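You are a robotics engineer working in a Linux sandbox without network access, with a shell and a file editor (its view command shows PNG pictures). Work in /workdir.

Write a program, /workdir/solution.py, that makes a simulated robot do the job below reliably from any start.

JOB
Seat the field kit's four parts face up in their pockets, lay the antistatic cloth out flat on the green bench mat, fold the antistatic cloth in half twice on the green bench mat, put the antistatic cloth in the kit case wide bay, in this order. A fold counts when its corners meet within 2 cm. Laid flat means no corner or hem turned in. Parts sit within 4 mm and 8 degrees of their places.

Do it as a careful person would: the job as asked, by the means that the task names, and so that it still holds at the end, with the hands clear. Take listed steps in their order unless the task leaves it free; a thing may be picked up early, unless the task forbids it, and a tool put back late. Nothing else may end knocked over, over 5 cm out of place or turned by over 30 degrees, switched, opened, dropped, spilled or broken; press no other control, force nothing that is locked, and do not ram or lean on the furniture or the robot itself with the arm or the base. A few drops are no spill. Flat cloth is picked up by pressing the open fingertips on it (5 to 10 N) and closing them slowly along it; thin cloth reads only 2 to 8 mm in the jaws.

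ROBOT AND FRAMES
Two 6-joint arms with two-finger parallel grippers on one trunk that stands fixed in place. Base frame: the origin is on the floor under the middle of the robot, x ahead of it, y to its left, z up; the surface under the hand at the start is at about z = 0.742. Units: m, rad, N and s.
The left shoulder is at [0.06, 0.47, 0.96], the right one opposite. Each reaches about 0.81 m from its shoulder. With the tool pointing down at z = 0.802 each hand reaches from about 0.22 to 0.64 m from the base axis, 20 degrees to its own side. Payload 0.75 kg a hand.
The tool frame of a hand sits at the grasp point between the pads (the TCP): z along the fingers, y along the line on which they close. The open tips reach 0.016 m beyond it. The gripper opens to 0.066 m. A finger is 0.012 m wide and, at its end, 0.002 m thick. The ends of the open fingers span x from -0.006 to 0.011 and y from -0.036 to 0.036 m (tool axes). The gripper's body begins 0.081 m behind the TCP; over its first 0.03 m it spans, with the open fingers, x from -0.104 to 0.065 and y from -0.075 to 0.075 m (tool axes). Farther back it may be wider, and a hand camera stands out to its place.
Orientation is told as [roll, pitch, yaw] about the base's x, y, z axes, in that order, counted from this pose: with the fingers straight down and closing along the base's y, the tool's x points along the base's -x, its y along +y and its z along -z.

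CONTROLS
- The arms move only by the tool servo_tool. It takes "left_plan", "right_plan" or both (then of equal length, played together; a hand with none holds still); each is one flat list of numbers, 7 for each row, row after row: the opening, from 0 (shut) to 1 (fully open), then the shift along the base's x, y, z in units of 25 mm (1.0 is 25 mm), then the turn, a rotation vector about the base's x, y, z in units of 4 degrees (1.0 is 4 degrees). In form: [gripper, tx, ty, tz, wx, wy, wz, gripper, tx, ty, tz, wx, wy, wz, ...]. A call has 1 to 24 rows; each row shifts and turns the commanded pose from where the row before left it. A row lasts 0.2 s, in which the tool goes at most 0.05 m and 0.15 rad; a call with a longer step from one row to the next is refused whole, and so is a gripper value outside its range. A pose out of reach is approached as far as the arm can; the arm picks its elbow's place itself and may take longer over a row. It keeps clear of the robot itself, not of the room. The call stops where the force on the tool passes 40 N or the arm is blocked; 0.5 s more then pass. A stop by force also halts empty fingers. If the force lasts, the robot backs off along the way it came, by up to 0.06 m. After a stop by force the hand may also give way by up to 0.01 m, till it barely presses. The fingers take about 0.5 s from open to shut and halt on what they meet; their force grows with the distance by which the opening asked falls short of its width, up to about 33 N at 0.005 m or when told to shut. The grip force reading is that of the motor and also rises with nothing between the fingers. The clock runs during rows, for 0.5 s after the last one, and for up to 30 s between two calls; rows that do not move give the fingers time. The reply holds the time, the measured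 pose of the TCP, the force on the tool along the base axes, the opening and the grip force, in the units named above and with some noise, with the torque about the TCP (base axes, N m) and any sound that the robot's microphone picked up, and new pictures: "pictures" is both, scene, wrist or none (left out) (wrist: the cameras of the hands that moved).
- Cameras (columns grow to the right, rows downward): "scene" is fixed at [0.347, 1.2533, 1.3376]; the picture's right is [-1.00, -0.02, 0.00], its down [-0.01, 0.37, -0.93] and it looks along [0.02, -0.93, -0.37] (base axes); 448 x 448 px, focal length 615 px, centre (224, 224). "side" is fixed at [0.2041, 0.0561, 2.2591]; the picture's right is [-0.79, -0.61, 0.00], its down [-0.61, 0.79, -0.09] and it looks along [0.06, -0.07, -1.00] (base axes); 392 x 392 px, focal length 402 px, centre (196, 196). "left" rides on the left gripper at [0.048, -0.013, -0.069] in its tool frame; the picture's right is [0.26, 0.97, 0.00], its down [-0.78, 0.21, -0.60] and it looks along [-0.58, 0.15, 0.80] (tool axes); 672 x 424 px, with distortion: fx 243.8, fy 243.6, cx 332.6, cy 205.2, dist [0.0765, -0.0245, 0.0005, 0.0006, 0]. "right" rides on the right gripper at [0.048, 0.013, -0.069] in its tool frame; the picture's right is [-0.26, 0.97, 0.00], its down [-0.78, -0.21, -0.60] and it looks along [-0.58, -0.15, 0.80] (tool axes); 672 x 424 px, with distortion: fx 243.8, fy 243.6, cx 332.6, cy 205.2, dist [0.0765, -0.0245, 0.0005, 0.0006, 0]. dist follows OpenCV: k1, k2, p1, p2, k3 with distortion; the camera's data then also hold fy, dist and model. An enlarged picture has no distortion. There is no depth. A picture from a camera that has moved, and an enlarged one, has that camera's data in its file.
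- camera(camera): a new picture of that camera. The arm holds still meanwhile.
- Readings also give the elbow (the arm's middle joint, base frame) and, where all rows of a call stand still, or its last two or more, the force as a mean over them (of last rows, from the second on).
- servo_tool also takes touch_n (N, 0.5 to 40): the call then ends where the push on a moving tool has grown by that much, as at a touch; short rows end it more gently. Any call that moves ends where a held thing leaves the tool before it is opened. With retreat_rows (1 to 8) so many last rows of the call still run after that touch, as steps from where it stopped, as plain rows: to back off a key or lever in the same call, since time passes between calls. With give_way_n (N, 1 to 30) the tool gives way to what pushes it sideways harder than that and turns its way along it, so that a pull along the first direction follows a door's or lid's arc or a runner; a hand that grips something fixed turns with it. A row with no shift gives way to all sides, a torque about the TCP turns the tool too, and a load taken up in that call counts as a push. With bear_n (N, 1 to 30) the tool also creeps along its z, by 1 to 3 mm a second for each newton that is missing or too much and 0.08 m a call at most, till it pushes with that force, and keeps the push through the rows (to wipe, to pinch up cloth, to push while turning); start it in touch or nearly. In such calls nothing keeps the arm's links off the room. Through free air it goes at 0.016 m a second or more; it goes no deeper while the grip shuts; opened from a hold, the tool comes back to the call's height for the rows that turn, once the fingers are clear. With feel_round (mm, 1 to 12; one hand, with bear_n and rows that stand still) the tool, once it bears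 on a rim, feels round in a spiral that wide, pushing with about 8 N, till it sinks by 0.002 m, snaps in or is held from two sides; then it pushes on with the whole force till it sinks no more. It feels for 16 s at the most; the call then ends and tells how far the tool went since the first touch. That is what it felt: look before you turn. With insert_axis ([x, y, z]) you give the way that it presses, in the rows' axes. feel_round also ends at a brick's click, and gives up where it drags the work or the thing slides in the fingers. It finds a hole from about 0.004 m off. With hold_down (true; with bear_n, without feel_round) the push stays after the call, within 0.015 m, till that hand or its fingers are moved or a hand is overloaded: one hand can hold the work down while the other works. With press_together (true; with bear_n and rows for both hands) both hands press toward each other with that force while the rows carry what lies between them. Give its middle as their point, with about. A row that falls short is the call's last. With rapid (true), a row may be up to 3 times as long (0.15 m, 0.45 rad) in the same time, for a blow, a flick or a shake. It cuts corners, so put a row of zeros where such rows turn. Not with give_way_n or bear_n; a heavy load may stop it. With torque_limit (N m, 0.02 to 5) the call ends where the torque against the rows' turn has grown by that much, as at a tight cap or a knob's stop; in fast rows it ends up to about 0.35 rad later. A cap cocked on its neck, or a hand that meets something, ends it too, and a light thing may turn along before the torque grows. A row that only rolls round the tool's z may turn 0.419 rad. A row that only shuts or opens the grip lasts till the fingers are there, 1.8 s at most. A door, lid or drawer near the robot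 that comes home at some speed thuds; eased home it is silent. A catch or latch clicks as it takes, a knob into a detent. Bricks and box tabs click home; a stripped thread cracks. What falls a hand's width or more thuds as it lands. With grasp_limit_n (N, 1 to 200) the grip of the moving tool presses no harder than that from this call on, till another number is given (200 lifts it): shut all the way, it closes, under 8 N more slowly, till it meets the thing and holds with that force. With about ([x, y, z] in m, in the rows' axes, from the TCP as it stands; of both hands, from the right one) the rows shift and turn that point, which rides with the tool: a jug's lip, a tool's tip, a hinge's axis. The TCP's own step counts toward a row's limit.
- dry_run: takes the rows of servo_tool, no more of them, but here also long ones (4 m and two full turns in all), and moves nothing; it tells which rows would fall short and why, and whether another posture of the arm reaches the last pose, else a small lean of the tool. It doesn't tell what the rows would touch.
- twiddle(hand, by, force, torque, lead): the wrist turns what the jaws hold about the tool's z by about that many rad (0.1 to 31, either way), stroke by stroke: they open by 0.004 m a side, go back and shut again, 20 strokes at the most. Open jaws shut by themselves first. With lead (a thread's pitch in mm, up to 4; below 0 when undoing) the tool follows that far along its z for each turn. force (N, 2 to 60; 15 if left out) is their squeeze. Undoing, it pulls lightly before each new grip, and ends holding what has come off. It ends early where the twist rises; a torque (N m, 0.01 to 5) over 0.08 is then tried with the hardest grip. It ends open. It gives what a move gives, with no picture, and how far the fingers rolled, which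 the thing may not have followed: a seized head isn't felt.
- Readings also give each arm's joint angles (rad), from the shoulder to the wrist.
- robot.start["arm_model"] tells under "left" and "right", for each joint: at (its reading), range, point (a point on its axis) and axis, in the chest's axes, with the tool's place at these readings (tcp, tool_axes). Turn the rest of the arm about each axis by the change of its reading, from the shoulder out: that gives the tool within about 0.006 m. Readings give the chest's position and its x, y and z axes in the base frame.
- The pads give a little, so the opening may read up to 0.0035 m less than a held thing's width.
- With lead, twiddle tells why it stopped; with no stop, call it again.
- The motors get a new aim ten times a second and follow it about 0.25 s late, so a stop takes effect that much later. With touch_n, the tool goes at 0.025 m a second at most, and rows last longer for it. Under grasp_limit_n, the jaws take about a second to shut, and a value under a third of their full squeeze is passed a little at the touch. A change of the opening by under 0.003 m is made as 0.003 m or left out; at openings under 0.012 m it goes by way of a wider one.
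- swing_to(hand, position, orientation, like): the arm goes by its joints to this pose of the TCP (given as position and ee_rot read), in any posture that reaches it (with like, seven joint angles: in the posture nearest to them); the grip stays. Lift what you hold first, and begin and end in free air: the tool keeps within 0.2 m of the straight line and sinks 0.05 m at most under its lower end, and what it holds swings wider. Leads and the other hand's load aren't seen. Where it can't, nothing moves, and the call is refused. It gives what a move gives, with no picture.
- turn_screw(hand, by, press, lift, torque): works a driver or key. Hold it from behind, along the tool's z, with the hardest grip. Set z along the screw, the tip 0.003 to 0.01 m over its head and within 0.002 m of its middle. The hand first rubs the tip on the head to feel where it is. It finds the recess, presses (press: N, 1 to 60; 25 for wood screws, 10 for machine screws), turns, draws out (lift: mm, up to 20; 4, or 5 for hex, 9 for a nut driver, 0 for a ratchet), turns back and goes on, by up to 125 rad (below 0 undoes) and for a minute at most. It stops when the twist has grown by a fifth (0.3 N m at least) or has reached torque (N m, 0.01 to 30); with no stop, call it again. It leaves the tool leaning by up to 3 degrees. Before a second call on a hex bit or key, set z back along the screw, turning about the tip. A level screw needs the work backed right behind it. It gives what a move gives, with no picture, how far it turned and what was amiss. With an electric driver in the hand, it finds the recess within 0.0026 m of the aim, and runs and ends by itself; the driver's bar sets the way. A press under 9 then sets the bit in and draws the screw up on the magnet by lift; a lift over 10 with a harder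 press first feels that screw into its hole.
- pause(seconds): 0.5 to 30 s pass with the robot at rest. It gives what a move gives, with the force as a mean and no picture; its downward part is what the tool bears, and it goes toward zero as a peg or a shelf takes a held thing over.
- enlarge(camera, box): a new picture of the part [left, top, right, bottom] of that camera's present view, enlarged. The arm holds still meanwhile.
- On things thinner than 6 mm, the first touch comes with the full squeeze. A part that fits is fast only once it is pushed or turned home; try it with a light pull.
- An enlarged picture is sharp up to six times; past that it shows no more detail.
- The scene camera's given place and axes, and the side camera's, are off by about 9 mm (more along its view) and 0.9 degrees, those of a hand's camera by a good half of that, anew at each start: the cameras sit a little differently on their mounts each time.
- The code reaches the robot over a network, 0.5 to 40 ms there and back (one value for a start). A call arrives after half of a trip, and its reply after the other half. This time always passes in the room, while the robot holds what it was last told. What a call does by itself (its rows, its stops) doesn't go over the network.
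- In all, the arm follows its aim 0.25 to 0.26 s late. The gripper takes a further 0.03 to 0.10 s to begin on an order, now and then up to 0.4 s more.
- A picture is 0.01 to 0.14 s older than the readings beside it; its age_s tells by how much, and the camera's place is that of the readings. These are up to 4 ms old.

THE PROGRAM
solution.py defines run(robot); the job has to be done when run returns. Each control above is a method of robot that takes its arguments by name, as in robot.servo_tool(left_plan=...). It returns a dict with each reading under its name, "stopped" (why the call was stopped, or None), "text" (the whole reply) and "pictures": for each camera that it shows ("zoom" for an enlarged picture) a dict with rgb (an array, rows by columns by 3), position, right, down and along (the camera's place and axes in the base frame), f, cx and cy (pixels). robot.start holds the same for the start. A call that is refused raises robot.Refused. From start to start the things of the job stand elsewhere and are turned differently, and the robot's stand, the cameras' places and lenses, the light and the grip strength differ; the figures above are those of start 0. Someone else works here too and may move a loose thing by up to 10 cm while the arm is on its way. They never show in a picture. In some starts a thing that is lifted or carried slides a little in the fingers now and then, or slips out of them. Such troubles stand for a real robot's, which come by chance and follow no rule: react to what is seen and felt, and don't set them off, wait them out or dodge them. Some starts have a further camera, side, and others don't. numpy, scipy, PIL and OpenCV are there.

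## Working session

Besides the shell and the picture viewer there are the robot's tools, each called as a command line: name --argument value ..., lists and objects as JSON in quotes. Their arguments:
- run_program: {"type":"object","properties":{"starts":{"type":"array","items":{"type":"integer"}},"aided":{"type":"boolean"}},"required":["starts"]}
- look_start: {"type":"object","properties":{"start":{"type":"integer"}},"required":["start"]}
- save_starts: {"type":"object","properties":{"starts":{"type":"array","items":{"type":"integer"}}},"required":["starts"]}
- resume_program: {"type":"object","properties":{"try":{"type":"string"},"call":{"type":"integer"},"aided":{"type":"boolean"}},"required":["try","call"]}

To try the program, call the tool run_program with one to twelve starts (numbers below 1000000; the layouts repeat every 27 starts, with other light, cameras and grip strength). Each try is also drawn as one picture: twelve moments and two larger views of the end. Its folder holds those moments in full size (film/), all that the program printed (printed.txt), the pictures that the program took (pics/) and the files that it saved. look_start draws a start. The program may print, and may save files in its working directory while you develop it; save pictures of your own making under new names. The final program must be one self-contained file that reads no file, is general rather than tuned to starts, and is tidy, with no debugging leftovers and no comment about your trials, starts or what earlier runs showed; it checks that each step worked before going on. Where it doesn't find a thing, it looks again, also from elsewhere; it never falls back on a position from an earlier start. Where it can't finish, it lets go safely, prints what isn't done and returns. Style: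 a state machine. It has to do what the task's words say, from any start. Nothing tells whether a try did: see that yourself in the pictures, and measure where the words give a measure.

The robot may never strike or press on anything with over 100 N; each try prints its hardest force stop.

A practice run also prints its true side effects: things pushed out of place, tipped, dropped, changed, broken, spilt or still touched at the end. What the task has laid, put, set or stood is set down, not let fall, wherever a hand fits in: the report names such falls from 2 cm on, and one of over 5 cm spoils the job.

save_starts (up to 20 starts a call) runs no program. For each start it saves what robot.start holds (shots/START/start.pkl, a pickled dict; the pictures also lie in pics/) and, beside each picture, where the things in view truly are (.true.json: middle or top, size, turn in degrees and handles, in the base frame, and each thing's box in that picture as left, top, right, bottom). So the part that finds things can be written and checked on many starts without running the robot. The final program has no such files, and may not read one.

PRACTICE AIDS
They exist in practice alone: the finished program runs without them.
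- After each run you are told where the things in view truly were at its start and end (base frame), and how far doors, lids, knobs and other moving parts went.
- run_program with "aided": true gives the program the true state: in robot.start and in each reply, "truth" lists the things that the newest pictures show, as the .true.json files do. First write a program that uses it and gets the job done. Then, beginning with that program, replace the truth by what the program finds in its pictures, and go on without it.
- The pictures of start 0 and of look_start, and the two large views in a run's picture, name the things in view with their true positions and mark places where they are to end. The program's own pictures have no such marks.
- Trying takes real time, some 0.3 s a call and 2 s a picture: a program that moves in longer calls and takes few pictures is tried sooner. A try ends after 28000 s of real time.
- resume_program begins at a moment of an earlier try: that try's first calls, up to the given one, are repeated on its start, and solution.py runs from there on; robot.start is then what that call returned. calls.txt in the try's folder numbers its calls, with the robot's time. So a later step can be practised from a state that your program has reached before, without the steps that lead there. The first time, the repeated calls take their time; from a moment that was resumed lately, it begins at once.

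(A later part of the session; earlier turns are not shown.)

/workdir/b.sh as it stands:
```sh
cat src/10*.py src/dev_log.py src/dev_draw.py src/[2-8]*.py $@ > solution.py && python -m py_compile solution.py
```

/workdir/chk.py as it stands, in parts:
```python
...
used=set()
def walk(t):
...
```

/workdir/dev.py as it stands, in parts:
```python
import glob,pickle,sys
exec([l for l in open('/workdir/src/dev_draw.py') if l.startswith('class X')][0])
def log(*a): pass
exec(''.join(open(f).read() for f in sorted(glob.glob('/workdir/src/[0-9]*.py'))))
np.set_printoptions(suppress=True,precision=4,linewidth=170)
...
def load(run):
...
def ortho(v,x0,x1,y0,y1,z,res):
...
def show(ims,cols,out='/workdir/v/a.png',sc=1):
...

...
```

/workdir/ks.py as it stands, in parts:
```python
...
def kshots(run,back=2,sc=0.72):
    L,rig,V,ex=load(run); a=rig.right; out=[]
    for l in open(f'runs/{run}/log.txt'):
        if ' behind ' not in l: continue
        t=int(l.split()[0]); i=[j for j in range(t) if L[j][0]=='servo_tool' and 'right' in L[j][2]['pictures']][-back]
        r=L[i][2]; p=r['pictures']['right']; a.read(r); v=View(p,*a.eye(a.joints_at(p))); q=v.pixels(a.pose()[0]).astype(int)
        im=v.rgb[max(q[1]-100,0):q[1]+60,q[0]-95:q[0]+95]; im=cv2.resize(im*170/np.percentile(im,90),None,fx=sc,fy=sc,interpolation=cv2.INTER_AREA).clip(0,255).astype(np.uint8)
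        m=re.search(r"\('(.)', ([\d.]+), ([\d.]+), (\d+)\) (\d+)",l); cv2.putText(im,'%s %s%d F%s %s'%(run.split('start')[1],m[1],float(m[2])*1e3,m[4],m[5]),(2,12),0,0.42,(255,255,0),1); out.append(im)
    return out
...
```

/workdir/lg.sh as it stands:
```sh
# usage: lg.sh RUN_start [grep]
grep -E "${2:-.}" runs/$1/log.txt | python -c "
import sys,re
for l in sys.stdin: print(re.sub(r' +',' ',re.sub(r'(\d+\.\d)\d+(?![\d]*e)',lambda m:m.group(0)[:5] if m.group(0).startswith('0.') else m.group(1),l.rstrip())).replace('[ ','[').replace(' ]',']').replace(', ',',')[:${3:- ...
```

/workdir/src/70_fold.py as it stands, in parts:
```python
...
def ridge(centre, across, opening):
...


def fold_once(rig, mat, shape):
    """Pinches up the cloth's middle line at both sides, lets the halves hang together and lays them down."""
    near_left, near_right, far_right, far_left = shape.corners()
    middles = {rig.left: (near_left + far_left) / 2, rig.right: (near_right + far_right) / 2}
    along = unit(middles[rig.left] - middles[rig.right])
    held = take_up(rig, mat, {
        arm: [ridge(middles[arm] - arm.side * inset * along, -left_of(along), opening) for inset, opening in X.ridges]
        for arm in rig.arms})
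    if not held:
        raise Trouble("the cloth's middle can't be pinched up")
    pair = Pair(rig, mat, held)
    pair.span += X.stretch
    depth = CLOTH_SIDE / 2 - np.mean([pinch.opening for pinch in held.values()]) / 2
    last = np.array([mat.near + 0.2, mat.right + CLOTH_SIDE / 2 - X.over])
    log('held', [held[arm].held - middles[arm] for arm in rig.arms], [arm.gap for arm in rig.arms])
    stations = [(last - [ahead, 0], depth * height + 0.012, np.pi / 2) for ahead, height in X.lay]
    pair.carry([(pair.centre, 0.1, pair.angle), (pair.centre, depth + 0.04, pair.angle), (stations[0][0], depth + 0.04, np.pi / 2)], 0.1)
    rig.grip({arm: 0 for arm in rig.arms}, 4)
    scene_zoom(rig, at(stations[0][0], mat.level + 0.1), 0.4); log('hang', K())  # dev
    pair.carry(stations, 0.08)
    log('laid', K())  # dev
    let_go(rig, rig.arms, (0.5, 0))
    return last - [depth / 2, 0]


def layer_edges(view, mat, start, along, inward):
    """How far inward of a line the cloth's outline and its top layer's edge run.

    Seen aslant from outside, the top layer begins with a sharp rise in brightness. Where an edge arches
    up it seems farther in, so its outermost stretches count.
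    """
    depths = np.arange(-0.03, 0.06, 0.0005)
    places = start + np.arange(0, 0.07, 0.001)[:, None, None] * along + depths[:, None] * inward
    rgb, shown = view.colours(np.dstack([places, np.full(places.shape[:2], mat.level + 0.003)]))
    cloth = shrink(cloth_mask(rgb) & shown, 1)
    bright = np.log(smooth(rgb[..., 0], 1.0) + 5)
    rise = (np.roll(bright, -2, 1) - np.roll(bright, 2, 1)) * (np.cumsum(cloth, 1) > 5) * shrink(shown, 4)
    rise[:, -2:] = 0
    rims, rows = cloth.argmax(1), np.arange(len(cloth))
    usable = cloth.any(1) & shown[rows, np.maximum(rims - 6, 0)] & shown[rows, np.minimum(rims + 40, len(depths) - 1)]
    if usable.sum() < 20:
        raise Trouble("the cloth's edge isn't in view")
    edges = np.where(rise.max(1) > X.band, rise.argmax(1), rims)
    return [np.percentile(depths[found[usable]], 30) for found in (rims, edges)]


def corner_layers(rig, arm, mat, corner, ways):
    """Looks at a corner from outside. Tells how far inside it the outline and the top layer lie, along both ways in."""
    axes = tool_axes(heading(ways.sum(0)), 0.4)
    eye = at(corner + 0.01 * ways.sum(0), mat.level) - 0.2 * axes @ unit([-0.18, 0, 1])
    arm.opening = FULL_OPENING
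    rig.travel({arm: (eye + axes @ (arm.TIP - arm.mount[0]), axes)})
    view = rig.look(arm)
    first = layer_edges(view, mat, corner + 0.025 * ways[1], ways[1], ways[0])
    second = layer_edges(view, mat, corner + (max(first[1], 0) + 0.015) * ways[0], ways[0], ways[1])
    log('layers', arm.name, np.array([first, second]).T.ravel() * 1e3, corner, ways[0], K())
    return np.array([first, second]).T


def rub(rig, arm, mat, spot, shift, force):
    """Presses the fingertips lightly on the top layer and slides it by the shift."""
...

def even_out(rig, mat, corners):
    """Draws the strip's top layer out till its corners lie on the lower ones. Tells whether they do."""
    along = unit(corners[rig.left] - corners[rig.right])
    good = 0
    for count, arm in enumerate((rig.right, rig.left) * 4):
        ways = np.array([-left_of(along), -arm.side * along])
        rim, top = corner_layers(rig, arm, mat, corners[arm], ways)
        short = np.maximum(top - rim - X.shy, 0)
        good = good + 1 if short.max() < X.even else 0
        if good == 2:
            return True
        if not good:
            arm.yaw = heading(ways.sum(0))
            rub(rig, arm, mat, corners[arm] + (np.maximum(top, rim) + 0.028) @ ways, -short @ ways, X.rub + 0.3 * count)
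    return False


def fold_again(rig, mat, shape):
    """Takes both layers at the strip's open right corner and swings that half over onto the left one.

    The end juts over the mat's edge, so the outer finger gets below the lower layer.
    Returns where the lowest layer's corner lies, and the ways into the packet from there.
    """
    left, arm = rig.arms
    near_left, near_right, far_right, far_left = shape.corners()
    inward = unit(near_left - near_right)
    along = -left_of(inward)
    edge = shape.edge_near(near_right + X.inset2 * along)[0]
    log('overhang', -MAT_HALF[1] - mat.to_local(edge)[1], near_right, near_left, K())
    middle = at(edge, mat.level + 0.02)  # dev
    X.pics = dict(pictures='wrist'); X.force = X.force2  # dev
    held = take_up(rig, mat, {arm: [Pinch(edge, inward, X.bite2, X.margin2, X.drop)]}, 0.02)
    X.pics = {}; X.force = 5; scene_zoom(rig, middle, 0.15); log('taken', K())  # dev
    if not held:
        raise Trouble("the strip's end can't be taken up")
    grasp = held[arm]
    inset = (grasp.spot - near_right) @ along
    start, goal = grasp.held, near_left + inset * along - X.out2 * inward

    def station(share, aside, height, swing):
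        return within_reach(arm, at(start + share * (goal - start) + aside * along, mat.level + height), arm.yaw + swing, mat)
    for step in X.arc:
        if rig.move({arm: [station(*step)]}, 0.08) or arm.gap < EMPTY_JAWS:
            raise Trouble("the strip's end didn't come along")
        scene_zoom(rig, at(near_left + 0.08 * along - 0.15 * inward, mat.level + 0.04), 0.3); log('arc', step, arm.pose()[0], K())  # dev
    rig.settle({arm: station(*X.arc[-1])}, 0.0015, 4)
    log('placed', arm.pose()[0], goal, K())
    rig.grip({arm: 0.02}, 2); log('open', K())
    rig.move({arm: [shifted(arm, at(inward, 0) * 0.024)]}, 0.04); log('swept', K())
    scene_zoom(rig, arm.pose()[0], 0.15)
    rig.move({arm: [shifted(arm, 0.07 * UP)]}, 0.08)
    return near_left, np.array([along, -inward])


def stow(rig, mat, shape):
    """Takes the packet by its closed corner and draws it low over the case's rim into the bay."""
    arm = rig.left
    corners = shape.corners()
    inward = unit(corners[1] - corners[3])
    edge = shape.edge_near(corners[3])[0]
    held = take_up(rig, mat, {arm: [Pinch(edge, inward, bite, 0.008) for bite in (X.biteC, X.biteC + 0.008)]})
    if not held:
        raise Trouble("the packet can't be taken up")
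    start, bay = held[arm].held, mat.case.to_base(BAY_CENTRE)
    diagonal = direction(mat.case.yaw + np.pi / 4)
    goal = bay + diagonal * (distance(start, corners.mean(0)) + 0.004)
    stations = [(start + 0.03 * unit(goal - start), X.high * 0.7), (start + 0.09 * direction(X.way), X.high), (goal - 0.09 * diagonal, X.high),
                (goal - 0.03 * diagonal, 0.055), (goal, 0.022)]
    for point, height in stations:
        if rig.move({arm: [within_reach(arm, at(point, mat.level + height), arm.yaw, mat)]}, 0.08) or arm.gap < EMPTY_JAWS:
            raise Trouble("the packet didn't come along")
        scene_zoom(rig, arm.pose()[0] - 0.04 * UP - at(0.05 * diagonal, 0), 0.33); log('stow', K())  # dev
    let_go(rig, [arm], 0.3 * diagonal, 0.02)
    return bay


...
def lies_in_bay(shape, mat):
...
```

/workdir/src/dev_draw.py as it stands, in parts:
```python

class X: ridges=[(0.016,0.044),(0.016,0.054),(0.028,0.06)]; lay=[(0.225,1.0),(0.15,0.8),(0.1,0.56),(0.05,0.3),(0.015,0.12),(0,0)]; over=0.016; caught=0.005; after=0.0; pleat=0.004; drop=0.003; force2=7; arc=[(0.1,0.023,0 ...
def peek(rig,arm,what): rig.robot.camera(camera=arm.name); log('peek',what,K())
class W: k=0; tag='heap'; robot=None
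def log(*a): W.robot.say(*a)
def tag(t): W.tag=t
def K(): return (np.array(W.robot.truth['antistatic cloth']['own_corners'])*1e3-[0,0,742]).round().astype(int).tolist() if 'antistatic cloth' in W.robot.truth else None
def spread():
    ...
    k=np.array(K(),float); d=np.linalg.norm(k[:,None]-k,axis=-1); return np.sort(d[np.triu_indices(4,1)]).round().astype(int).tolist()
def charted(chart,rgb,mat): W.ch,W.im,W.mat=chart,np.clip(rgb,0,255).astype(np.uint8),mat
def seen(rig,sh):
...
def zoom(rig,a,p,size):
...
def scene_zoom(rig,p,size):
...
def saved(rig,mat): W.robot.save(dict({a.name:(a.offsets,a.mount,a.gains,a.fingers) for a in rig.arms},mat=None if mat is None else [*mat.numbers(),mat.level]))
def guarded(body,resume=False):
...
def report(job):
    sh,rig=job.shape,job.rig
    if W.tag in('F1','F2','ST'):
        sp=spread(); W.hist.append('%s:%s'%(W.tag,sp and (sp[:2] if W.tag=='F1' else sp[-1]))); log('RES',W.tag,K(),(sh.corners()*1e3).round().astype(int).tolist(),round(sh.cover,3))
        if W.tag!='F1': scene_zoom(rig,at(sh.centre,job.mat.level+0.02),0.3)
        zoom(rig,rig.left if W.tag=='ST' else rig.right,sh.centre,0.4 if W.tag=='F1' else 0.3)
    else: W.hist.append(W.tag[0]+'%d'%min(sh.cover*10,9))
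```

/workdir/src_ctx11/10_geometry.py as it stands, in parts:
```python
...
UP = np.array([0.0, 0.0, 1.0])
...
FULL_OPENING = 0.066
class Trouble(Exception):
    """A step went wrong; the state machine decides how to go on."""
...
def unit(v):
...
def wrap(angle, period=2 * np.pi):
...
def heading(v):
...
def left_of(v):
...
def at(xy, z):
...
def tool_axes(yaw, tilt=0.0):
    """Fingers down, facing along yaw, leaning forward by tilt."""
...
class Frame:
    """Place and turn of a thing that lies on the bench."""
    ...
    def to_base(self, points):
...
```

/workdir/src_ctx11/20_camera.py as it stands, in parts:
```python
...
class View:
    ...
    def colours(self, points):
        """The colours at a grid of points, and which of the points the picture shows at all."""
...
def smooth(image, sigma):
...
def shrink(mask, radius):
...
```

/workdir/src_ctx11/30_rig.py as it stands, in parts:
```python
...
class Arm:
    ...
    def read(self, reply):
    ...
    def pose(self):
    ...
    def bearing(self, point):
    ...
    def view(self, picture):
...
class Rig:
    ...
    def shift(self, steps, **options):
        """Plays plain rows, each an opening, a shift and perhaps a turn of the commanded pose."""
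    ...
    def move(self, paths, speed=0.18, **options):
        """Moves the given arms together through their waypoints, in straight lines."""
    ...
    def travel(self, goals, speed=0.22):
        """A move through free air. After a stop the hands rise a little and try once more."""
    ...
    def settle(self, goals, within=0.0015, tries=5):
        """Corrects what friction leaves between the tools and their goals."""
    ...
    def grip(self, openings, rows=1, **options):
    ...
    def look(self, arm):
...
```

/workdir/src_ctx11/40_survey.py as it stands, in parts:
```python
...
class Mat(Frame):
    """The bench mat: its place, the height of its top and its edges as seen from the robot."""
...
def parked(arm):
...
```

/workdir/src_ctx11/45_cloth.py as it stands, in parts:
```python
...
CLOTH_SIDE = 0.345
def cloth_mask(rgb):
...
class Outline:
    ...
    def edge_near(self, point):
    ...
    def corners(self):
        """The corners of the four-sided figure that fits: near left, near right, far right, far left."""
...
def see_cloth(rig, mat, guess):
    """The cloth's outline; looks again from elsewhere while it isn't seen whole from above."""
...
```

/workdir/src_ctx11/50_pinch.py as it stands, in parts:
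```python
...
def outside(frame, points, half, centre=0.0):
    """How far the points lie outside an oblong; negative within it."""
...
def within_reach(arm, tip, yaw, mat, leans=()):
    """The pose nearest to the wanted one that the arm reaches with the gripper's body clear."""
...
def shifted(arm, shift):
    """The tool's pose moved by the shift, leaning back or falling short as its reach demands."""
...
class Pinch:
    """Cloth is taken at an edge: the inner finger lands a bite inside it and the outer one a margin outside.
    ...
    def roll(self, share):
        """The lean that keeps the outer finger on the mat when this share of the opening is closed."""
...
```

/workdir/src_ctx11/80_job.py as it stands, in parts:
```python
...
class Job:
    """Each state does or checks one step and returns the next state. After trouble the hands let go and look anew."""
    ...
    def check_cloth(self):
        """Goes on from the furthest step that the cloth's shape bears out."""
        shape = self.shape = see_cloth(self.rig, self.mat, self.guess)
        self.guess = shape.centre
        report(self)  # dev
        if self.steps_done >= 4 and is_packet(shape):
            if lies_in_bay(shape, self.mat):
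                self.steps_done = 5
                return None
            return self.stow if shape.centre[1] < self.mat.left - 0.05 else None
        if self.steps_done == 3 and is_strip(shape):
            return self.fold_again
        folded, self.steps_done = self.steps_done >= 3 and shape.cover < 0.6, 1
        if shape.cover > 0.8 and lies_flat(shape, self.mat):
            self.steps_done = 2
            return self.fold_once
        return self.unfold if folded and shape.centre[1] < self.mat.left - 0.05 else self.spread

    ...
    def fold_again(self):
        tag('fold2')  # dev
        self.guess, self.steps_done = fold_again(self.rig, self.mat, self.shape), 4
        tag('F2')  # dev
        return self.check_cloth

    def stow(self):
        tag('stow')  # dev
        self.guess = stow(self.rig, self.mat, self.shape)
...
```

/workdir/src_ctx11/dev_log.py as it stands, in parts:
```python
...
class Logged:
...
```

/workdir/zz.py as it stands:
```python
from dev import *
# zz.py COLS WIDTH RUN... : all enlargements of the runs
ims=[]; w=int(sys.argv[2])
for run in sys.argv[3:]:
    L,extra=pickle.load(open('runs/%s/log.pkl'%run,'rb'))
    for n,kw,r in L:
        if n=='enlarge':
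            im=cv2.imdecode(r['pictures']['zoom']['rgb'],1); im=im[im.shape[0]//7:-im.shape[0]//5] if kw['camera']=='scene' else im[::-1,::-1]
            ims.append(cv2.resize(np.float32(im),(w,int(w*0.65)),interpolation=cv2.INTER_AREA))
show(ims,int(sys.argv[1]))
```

View /workdir/v/a.png

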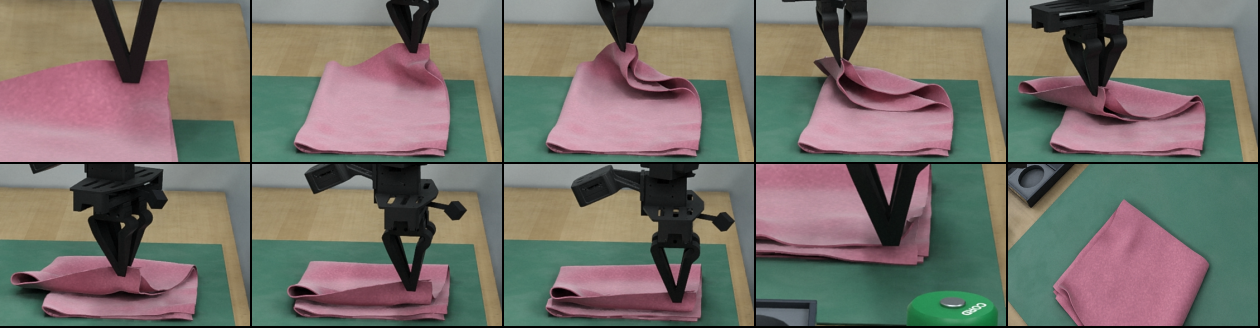

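```bash
cd /workdir; python - <<'E'
import re
s=open('src/70_fold.py').read()
a=s.index("    rig.grip({arm: 0.02}, 2); log('open', K())"); b=s.index("    return near_left, np.array([along, -inward])")
s=s[:a]+'''    rig.grip({arm: 0.022}, 2); log('open', K())
    rig.move({arm: [shifted(arm, at(inward, 0) * 0.006 + 0.01 * UP), shifted(arm, at(inward, 0) * 0.006 + 0.04 * UP)]}, 0.06); log('free', K())
    iron(rig, arm, mat, goal - (inset - 0.011) * along, inward, 0.011)
'''+s[b:]
s=s.replace('def even_out(','''def iron(rig, arm, mat, crease, outward, height):
    """Strokes a raised corner outwards and presses it flat, with a finger on either side of its crease."""
    arm.opening, arm.yaw = 0.022, arm.bearing(crease) + wrap(heading(outward) + np.pi / 2 - arm.bearing(crease), np.pi)

    def station(shift, level):
        return within_reach(arm, at(crease + shift * outward, mat.level + level), arm.yaw, mat)
    rig.move({arm: [station(-0.026, 0.05), station(-0.026, height + 0.004)]}, 0.1)
    rig.settle({arm: station(-0.026, height)}, 0.002, 2)
    rig.move({arm: [station(0, height)]}, 0.05); log('stroked', arm.pose()[0], K())
    rig.move({arm: [station(0, -0.002)]}, 0.04)
    rig.grip({arm: arm.opening}, 6, bear_n=5); log('pressed', arm.pose()[0], K())
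    scene_zoom(rig, arm.pose()[0], 0.12)  # dev
    rig.shift({arm: [(arm.opening, 0.006 * UP)] + [(arm.opening, 0.015 * UP)] * 4}); log('ironed', K())


def even_out(''')
s=s.replace("scene_zoom(rig, at(near_left + 0.08 * along - 0.15 * inward, mat.level + 0.04), 0.3); log('arc'","log('arc'")
open('src/70_fold.py','w').write(s)
E
cat > o2m.py <<'E'
def body(rig,mat):
    L,R=rig.arms
    sh=see_cloth(rig,mat,mat.centre+[-0.1,-0.06]); c=sh.corners()
    log('even',even_out(rig,mat,{L:c[0],R:c[1]}),K()); rig.travel({L:parked(L)})
    c,ways=fold_again(rig,mat,sh)
    sh=see_cloth(rig,mat,c+0.08*ways.sum(0)); zoom(rig,R,sh.centre,0.25); W.hist+=[K(),spread()[-1]]; log('FOLD2',K())
    rig.travel({R:parked(R)}); g=stow(rig,mat,sh); sh=see_cloth(rig,mat,g); zoom(rig,L,sh.centre,0.3); W.hist+=[K(),spread()[-1],lies_in_bay(sh,mat)]
run=guarded(body,True)
E
sh b.sh res.py o2m.py
```

```text
(no output)
```

resume_program --try "064_start11" --call 240 --aided true

```text
start 11: the program ran to its end; ended at 434 s after 134 calls; force stops 0; side effects: none; picture: runs/069_start11/film.png
truly, at the start (base frame, m): strap tester middle [0.33, 0.26, 0.757], turned -84.0 degrees; earthing block middle [0.341, 0.45, 0.759], turned -131.0 degrees; fuse pack middle [0.316, 0.361, 0.757], turned -65.0 degrees; cord reel middle [0.305, 0.181, 0.756], turned 57.0 degrees; antistatic cloth middle [0.458, -0.533, 0.76], its own corners [[0.358, -0.523, 0.741], [0.457, -0.471, 0.741], [0.497, -0.631, 0.741], [0.423, -0.649, 0.764]], 28% lying open; green bench mat top [0.5, -0.09, 0.742], turned -90.0 degrees; kit case wide bay top [0.565, 0.272, 0.744], turned -90.0 degrees; kit case middle [0.528, 0.272, 0.753], turned -180.0 degrees
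truly, at the end (base frame, m): strap tester middle [0.33, 0.26, 0.757], turned -84.0 degrees; earthing block middle [0.341, 0.45, 0.759], turned -131.0 degrees; fuse pack middle [0.316, 0.361, 0.757], turned -65.0 degrees; cord reel middle [0.305, 0.181, 0.756], turned 57.0 degrees; antistatic cloth middle [0.576, 0.262, 0.748], its own corners [[0.481, 0.325, 0.746], [0.483, 0.326, 0.745], [0.486, 0.33, 0.762], [0.488, 0.342, 0.745]], 26% lying open; green bench mat top [0.5, -0.09, 0.742], turned -90.0 degrees; kit case wide bay top [0.565, 0.272, 0.744], turned -90.0 degrees; kit case middle [0.528, 0.272, 0.753], turned -180.0 degrees
434.1 [[312, 14, 1], [317, 23, 1], [318, 15, 19], [322, 32, 1]] 25 [[481, 325, 4], [483, 326, 3], [486, 330, 20], [488, 342, 3]] 21 True
```

```bash
cd /workdir; sh lg.sh 069_start11 "slid|taken| P |placed|open|free|strok|press|iron|stow|bay" 170; python zz.py 5 250 069_start11
```

```text
48 t345 slid right 0.000 0.012 0.014 across -0.001 7 0.002 0.020 [9,13,13,13]
50 t347 P right scoop 0.021 tilt 0.10 0.002 OK
51 t347 taken [[315,8,4],[317,20,1],[316,-307,33],[317,-305,38]]
58 t357 placed [0.342 -0.001 0.754] [0.342 -0.001] [[312,15,3],[317,23,1],[317,0,28],[320,3,30]]
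59 t363 open [[313,14,3],[317,23,1],[317,7,27],[325,12,33]]
60 t364 free [[313,14,1],[317,23,1],[323,11,26],[322,32,1]]
64 t368 stroked [0.329 -0.003 0.752] [[313,15,3],[317,23,1],[316,16,11],[322,32,1]]
66 t371 pressed [0.331 0.000 0.744] [[313,15,2],[317,23,1],[317,19,3],[324,35,1]]
68 t372 ironed [[312,14,1],[317,23,1],[318,15,19],[322,32,1]]
104 t409 slid left 0.000 0.020 0.022 across -0.001 5 0.002 0.036 [3,6,10,13,16,19,21]
106 t411 P left scoop 0.036 tilt 0.25 0.003 OK
108 t412 stow [[340,38,1],[345,46,1],[342,40,16],[352,57,1]]
110 t414 stow [[388,86,1],[392,94,1],[387,89,15],[398,106,5]]
112 t417 stow [[462,281,4],[465,282,3],[461,284,12],[470,300,3]]
114 t419 stow [[473,310,4],[475,311,3],[477,315,19],[480,329,3]]
116 t420 stow [[481,324,4],[483,326,3],[486,329,20],[488,342,3]]
134 t434 bay? 0.007
```

View /workdir/v/a.png

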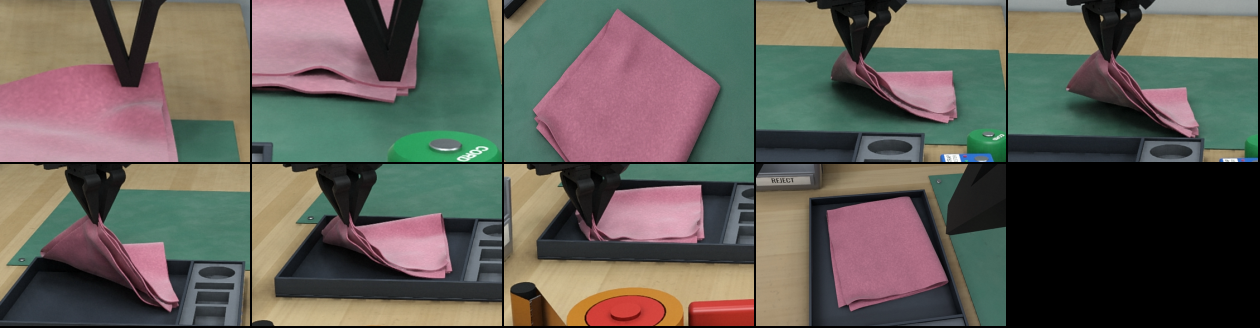

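```bash
cd /workdir; python - <<'E'
from dev import *
L,rig,V,ex=load('069_start11')
ids=[i for i in V if L[i][0]=='camera' and 11<i<32]; print(ids,[V[i].arm for i in ids])
ims=[]
for i in ids:
    v=V[i]; y=0.02 if v.arm=='left' else -0.325
    s=1 if v.arm=='left' else -1
    im=ortho(v,0.295,0.40,*sorted([y+0.02*s,y-0.085*s]),0.745,0.0004).astype(np.float32)
    ims.append(im*1.1)
show(ims,4)
E
```

```text
[13, 27, 30] ['right', 'left', 'right']
```

View /workdir/v/a.png

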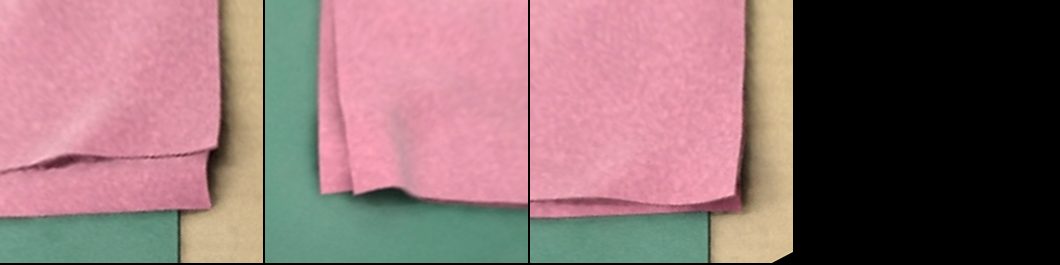

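```bash
cd /workdir; python - <<'E'
import re
s=open('src/70_fold.py').read()
def fn(name): return re.search(r'def %s\(.*?(?=\n\n\ndef |\Z)'%name,s,re.S).group(0)
s=s.replace(fn('layer_edges'),'''def best_path(scores, toll):
    """The column in each row along the connected path with the highest sum; each step aside costs the toll."""
    totals, steps = scores[0], []
    for row in scores[1:]:
        choices = np.stack([np.r_[-np.inf, totals[:-1]] - toll, totals, np.r_[totals[1:], -np.inf] - toll])
        steps.append(choices.argmax(0) - 1)
        totals = choices.max(0) + row
    path = [totals.argmax()]
    for step in steps[::-1]:
        path.append(path[-1] + step[path[-1]])
    return np.array(path[::-1])


def layer_edges(view, mat, start, along, inward):
    """How far inward of a line the cloth's outline and its top layer's edge run.

    Seen aslant from outside, the top layer begins with a sharp rise in brightness. Where an edge arches
    up it seems farther in, so its outermost stretches count.
    """
    depths = np.arange(-0.03, 0.075, 0.0005)
    places = start + np.arange(0, 0.07, 0.001)[:, None, None] * along + depths[:, None] * inward
    rgb, shown = view.colours(np.dstack([places, np.full(places.shape[:2], mat.level + 0.003)]))
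    cloth = shrink(cloth_mask(rgb) & shown, 1)
    rims, rows = cloth.argmax(1), np.arange(len(cloth))
    usable = cloth.any(1) & shown[rows, np.maximum(rims - 6, 0)] & shown[rows, np.minimum(rims + 40, len(depths) - 1)]
    if usable.sum() < 20:
        raise Trouble("the cloth's edge isn't in view")
    bright = np.log(smooth(rgb[..., 0], 1.0) + 5)
    rise = np.roll(bright, -2, 1) - np.roll(bright, 2, 1)
    rise -= np.maximum(np.minimum(np.roll(rise, 6, 1), np.roll(rise, -6, 1)), 0)
    rise = np.clip(rise, -0.05, 0.15) * (np.cumsum(cloth, 1) > 6) * shrink(shown & cloth, 4)
    rise[:, -8:] = 0
    path = best_path(rise, 0.03)
    edges = np.where(gaussian_filter1d(rise[rows, path], 6) > X.band, path, rims)
    W.dbg = rgb, rims, path, gaussian_filter1d(rise[rows, path], 6), edges  # dev
    return [np.percentile(depths[found[usable]], 30) for found in (rims, edges)]''')
open('src/70_fold.py','w').write(s)
d=open('src/dev_draw.py').read().replace('band=0.11','band=0.045'); open('src/dev_draw.py','w').write(d)
d=open('dev.py').read().replace("def log(*a): pass","def log(*a): pass\nclass W: pass"); open('dev.py','w').write(d)
E
cat > le.py <<'E'
from dev import *
# le.py COLS RUNGLOB... : layer edges of the close looks
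ims=[]; lim=int(sys.argv[2])
for g in sys.argv[3:]:
  for run in sorted(glob.glob('runs/'+g)):
    name=run[5:]; lines=[l for l in open(run+'/log.txt') if ' layers ' in l][:lim]
    if not lines: continue
    L,rig,V,ex=load(name); mat=Mat(*ex['mat'])
    for l in lines:
        i=int(l.split()[0]); arm=l.split()[3]; br=re.findall(r'\[([^\[\]]*)\]',l); c,w=[np.array(b.split(),float) for b in br[1:3]]
        i=max(j for j in V if j<=i and V[j].arm==arm); w2=left_of(w)*(1 if arm=='right' else -1)
        try: a=layer_edges(V[i],mat,c+0.025*w2,w2,w)
        except Trouble: continue
        rgb,rims,path,sc,edges=W.dbg; im=cv2.resize(np.clip(rgb[:,40:150]*1.15,0,255).astype(np.uint8),None,fx=1,fy=2)
        for r in range(0,70,5): im[2*r:2*r+2,max(min(edges[r]-40,108),0):][:,:2]=(0,0,255)
        cv2.putText(im,'%.0f %.2f'%((a[1]-a[0])*1e3,np.median(sc)),(45,12),0,0.4,(0,0,0),1); cv2.putText(im,name.split('start')[1]+arm[0],(75,135),0,0.4,(0,0,0),1); ims.append(im)
show(ims,int(sys.argv[1]))
E
python le.py 11 3 '057_*' 069_start11
```

```text
(no output)
```

View /workdir/v/a.png

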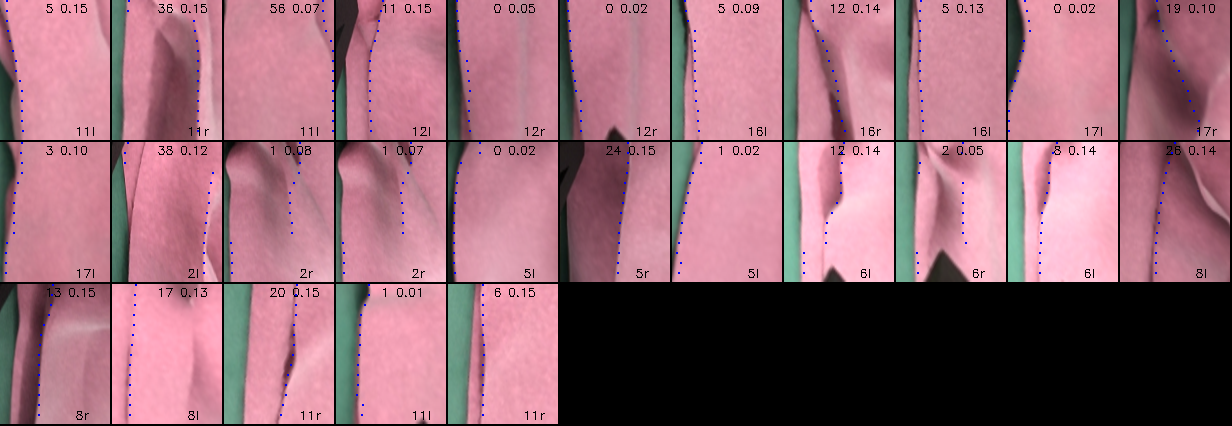

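```bash
cd /workdir; cat j1m.py; python - <<'E'
import re
s=open('src/70_fold.py').read()
def fn(name): return re.search(r'def %s\(.*?(?=\n\n\ndef |\Z)'%name,s,re.S).group(0)
s=s.replace(fn('corner_layers'),'''def corner_pose(arm, mat, corner, ways):
    """A pose from which the hand's camera sees a corner aslant from outside."""
    axes = tool_axes(heading(ways.sum(0)), 0.4)
    eye = at(corner + 0.01 * ways.sum(0), mat.level) - 0.2 * axes @ unit([-0.18, 0, 1])
    return eye + axes @ (arm.TIP - arm.mount[0]), axes


def corner_layers(rig, mat, corners, ways):
    """How far inside each hand's corner the outline and the top layer lie, along both ways in."""
    for arm in corners:
        arm.opening = FULL_OPENING
    rig.travel({arm: corner_pose(arm, mat, corners[arm], ways[arm]) for arm in corners})
    found = {}
    for arm, corner in corners.items():
        view, (up, across) = rig.look(arm), ways[arm]
        first = layer_edges(view, mat, corner + 0.025 * across, across, up)
        second = layer_edges(view, mat, corner + (max(first[1], 0) + 0.012) * up, up, across)
        found[arm] = np.array([first, second]).T
        log('layers', arm.name, found[arm].ravel() * 1e3, corner, up, K())
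    return found''')
s=s.replace(fn('rub'),'''def rub(rig, mat, strokes):
    """Presses each hand's fingertips lightly on a spot of the top layer and slides it by a shift."""
    poses = {arm: within_reach(arm, at(spot, mat.level + 0.014), arm.yaw, mat) for arm, (spot, _) in strokes.items()}
    for arm in strokes:
        arm.opening = 0.014
    rig.move({arm: [(tip + 0.03 * UP, axes), (tip, axes)] for arm, (tip, axes) in poses.items()}, 0.12)
    rig.settle(poses, 0.003, 2)
    rig.move({arm: [(tip - 0.014 * UP, axes)] for arm, (tip, axes) in poses.items()}, 0.03)
    rig.grip({arm: arm.opening for arm in strokes}, 6, bear_n=X.rub)
    start, led = {arm: arm.pose()[0] for arm in strokes}, {arm: np.zeros(3) for arm in strokes}

    def slid(arm):
        return (arm.pose()[0] - start[arm]) * [1, 1, 0]
    for _ in range(14):
        behind = {arm: at(shift, 0) - slid(arm) for arm, (_, shift) in strokes.items()}
        leads = {arm: rest * min(0.8, 0.006 / np.linalg.norm(rest)) for arm, rest in behind.items()
                 if rest[:2] @ unit(strokes[arm][1]) > 0.0015}
        if not leads or rig.shift({arm: [(arm.opening, lead / 2)] * 2 for arm, lead in leads.items()}, bear_n=X.rub):
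            break
        for arm, lead in leads.items():
            led[arm] += lead
    for arm in strokes: log('rub', arm.name, strokes[arm][1] * 1e3, slid(arm) * 1e3, led[arm] * 1e3, (start[arm] - poses[arm][0]) * 1e3)  # dev
    rig.shift({arm: [(arm.opening, 0.7 * (slid(arm) - led[arm]) + 0.004 * UP)] + [(arm.opening, 0.012 * UP)] * 3 for arm in strokes})''')
s=s.replace(fn('iron')+'\n\n\n','')
s=s.replace(fn('even_out'),'''def even_out(rig, mat, shape):
    """Draws the strip's top layer out till its corners lie on the lower ones.

    A top layer that hides the lower one is first drawn back. Returns the outline's and the top layer's
    corner at each hand, or None if they don't come to meet.
    """
    corners = dict(zip(rig.arms, shape.corners()))
    along = unit(corners[rig.left] - corners[rig.right])
    up = -left_of(along)
    ways = {arm: np.array([up, -arm.side * along]) for arm in rig.arms}
    uncoverings = {arm: 2 for arm in rig.arms}
    for _ in range(6):
        found = corner_layers(rig, mat, corners, ways)
        short = {arm: found[arm][1, 0] - found[arm][0, 0] for arm in rig.arms}
        for arm in rig.arms:
            arm.yaw = heading(ways[arm].sum(0))
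            uncoverings[arm] = uncoverings[arm] - 1 if short[arm] < 0.0035 else -1
        hidden = [arm for arm in rig.arms if uncoverings[arm] >= 0]
        if hidden:
            rub(rig, mat, {arm: (corners[arm] + [0.115, 0.035] @ ways[arm], 0.012 * up) for arm in hidden})
        elif max(short.values()) < X.even:
            return {arm: corners[arm] + found[arm] @ ways[arm] for arm in rig.arms}
        else:
            skew = (short[rig.right] - short[rig.left]) / 2
            rub(rig, mat, {arm: (corners[arm] + (found[arm][1] + 0.03) @ ways[arm],
                                 (X.shy - short[arm]) * up + (skew + X.aside + arm.side * 0.001) * along) for arm in rig.arms})
    return None''')
a=s.index("    rig.grip({arm: 0.022}, 2); log('open', K())"); b=s.index("    return near_left, np.array([along, -inward])")
s=s[:a]+'''    rig.grip({arm: 0.02}, 2); log('open', K())
    rig.move({arm: [shifted(arm, at(inward, 0) * 0.024 + height * UP) for height in (0, 0.06)]}, 0.05)
'''+s[b:].replace("    return near_left, np.array([along, -inward])","    return near_left + (along - inward) * CLOTH_SIDE / 4",1)
s=s.replace('''def fold_again(rig, mat, shape):''','''def fold_again(rig, mat, corners):''')
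s=s.replace('''    near_left, near_right, far_right, far_left = shape.corners()
    inward = unit(near_left - near_right)
    along = -left_of(inward)
    edge = shape.edge_near(near_right + X.inset2 * along)[0]
''','''    near_left, (near_right, top_right) = corners[left].mean(0), corners[arm]
    inward = unit(near_left - near_right)
    along = -left_of(inward)
    edge = near_right + X.inset2 * along
    bite = X.bite2 + np.clip((top_right - near_right) @ inward - 0.003, 0, 0.008)
    rig.travel({left: parked(left)})
''').replace("Pinch(edge, inward, X.bite2,","Pinch(edge, inward, bite,").replace("near_left + inset * along - X.out2 * inward","near_left + inset * along - (bite - X.out2) * inward")
s=s.replace("ridge(middles[arm] - arm.side * inset * along,","ridge(middles[arm] - arm.side * inset * along + X.bias * left_of(along),")
s=s.replace("        scene_zoom(rig, arm.pose()[0] - 0.04 * UP - at(0.05 * diagonal, 0), 0.33); log('stow', K())  # dev","        log('stow', K())  # dev")
s=s.replace("X.pics = dict(pictures='wrist'); X.force","X.force").replace("X.pics = {}; X.force = 5; scene_zoom(rig, middle, 0.15); log('taken', K())","X.force = 5; rig.robot.camera(camera='right'); log('taken', arm.gap, K())")
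s=s.replace("    middle = at(edge, mat.level + 0.02)  # dev\n","").replace("        log('arc', step, arm.pose()[0], K())  # dev","        log('arc', step[0], arm.gap, K()); step[0] in (0.45, 0.92) and rig.robot.camera(camera='right')  # dev")
s=s.replace("    scene_zoom(rig, at(stations[0][0], mat.level + 0.1), 0.4); log('hang', K())  # dev","    log('hang', K())  # dev")
open('src/70_fold.py','w').write(s)
d=open('src/dev_draw.py').read()
d=d.replace('shy=0.001; even=0.005','shy=0.003; even=0.0075; aside=0.003; bias=0.006').replace('out2=0.018','out2=0.002').replace('ridges=[(0.016,0.044),(0.016,0.054),(0.028,0.06)]','ridges=[(0.016,0.054),(0.018,0.06),(0.028,0.06)]').replace('over=0.016','over=0.014')
open('src/dev_draw.py','w').write(d)
j=open('src/80_job.py').read()
j=j.replace('''        tag('fold2')  # dev
        self.guess, self.steps_done = fold_again(self.rig, self.mat, self.shape), 4
''','''        tag('fold2')  # dev
        corners = even_out(self.rig, self.mat, self.shape)
        W.hist.append('E:%s' % (xy()[:2] if corners else 'no')); log('EVEN', K())  # dev
        if not corners:
            return self.unfold
        self.guess, self.steps_done = fold_again(self.rig, self.mat, corners), 4
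''').replace("shape.centre[1] < self.mat.left - 0.05 else None","shape.centre[1] < self.mat.left - 0.02 else None")
open('src/80_job.py','w').write(j)
d=open('src/dev_draw.py').read()
d=d.replace("def charted(","def xy():\n    if not K(): return [0]*6\n    k=np.array(K(),float)[:,:2]; d=np.linalg.norm(k[:,None]-k,axis=-1); return np.sort(d[np.triu_indices(4,1)]).round().astype(int).tolist()\ndef charted(")
d=d.replace("sp and (sp[:2] if W.tag=='F1' else sp[-1])))","sp and (xy()[:2] if W.tag=='F1' else '%d/%d'%(xy()[-1],sp[-1]))))").replace("        if W.tag!='F1': scene_zoom(rig,at(sh.centre,job.mat.level+0.02),0.3)\n","")
open('src/dev_draw.py','w').write(d)
E
sed -n '/^def fold_again/,/^def stow/p' src/70_fold.py
```

```text
def run(robot):
    import traceback
    W.robot=robot=Logged(robot); W.hist=[]; W.mat=None; job=Job(robot); setup(job)
    try: job.run()
    except Exception as e: log(traceback.format_exc()); W.hist.append('EXC '+repr(e)[:90])
    print(round(robot.t),*W.hist); saved(job.rig,W.mat)
def setup(job):
    job.MOST_VISITS=dict(job.MOST_VISITS,spread=14,fold_once=2,fold_again=2,stow=1)
def fold_again(rig, mat, corners):
    """Takes both layers at the strip's open right corner and swings that half over onto the left one.

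    The end juts over the mat's edge, so the outer finger gets below the lower layer.
    Returns where the lowest layer's corner lies, and the ways into the packet from there.
    """
    left, arm = rig.arms
    near_left, (near_right, top_right) = corners[left].mean(0), corners[arm]
    inward = unit(near_left - near_right)
    along = -left_of(inward)
    edge = near_right + X.inset2 * along
    bite = X.bite2 + np.clip((top_right - near_right) @ inward - 0.003, 0, 0.008)
    rig.travel({left: parked(left)})
    log('overhang', -MAT_HALF[1] - mat.to_local(edge)[1], near_right, near_left, K())
    X.force = X.force2  # dev
    held = take_up(rig, mat, {arm: [Pinch(edge, inward, bite, X.margin2, X.drop)]}, 0.02)
    X.force = 5; rig.robot.camera(camera='right'); log('taken', arm.gap, K())  # dev
    if not held:
        raise Trouble("the strip's end can't be taken up")
    grasp = held[arm]
    inset = (grasp.spot - near_right) @ along
    start, goal = grasp.held, near_left + inset * along - (bite - X.out2) * inward

    def station(share, aside, height, swing):
        return within_reach(arm, at(start + share * (goal - start) + aside * along, mat.level + height), arm.yaw + swing, mat)
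    for step in X.arc:
        if rig.move({arm: [station(*step)]}, 0.08) or arm.gap < EMPTY_JAWS:
            raise Trouble("the strip's end didn't come along")
        log('arc', step[0], arm.gap, K()); step[0] in (0.45, 0.92) and rig.robot.camera(camera='right')  # dev
    rig.settle({arm: station(*X.arc[-1])}, 0.0015, 4)
    log('placed', arm.pose()[0], goal, K())
    rig.grip({arm: 0.02}, 2); log('open', K())
    rig.move({arm: [shifted(arm, at(inward, 0) * 0.024 + height * UP) for height in (0, 0.06)]}, 0.05)
    return near_left + (along - inward) * CLOTH_SIDE / 4


def stow(rig, mat, shape):
```

```bash
cd /workdir; cat > q1m.py <<'E'
class ClothJob(Job):
    MOST_VISITS=dict(Job.MOST_VISITS,spread=16,fold_once=2,fold_again=2,stow=1)
    def seat_part(s):
        s.mat.case=Frame(*s.mat.to_base([0.028,0.362]),s.mat.yaw); s.loose=[]; s.steps_done=1
        return s.check_cloth
    def spread(s):
        return Job.spread(s) if W.robot.t<600 else None
def run(robot):
    import traceback
    W.robot=robot=Logged(robot); W.hist=[]; W.mat=None; job=ClothJob(robot)
    try: job.run()
    except Exception as e: log(traceback.format_exc()); W.hist.append('EXC '+repr(e)[:90])
    print(round(robot.t),*W.hist); saved(job.rig,W.mat)
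E
sh b.sh q1m.py; python chk.py
```

```text
undefined resumed in run
unused: ['PRESS_ON_CLOTH', 'glance', 'guarded', 'peek', 'run', 'scene_zoom', 'withdraw']
X missing set()
```

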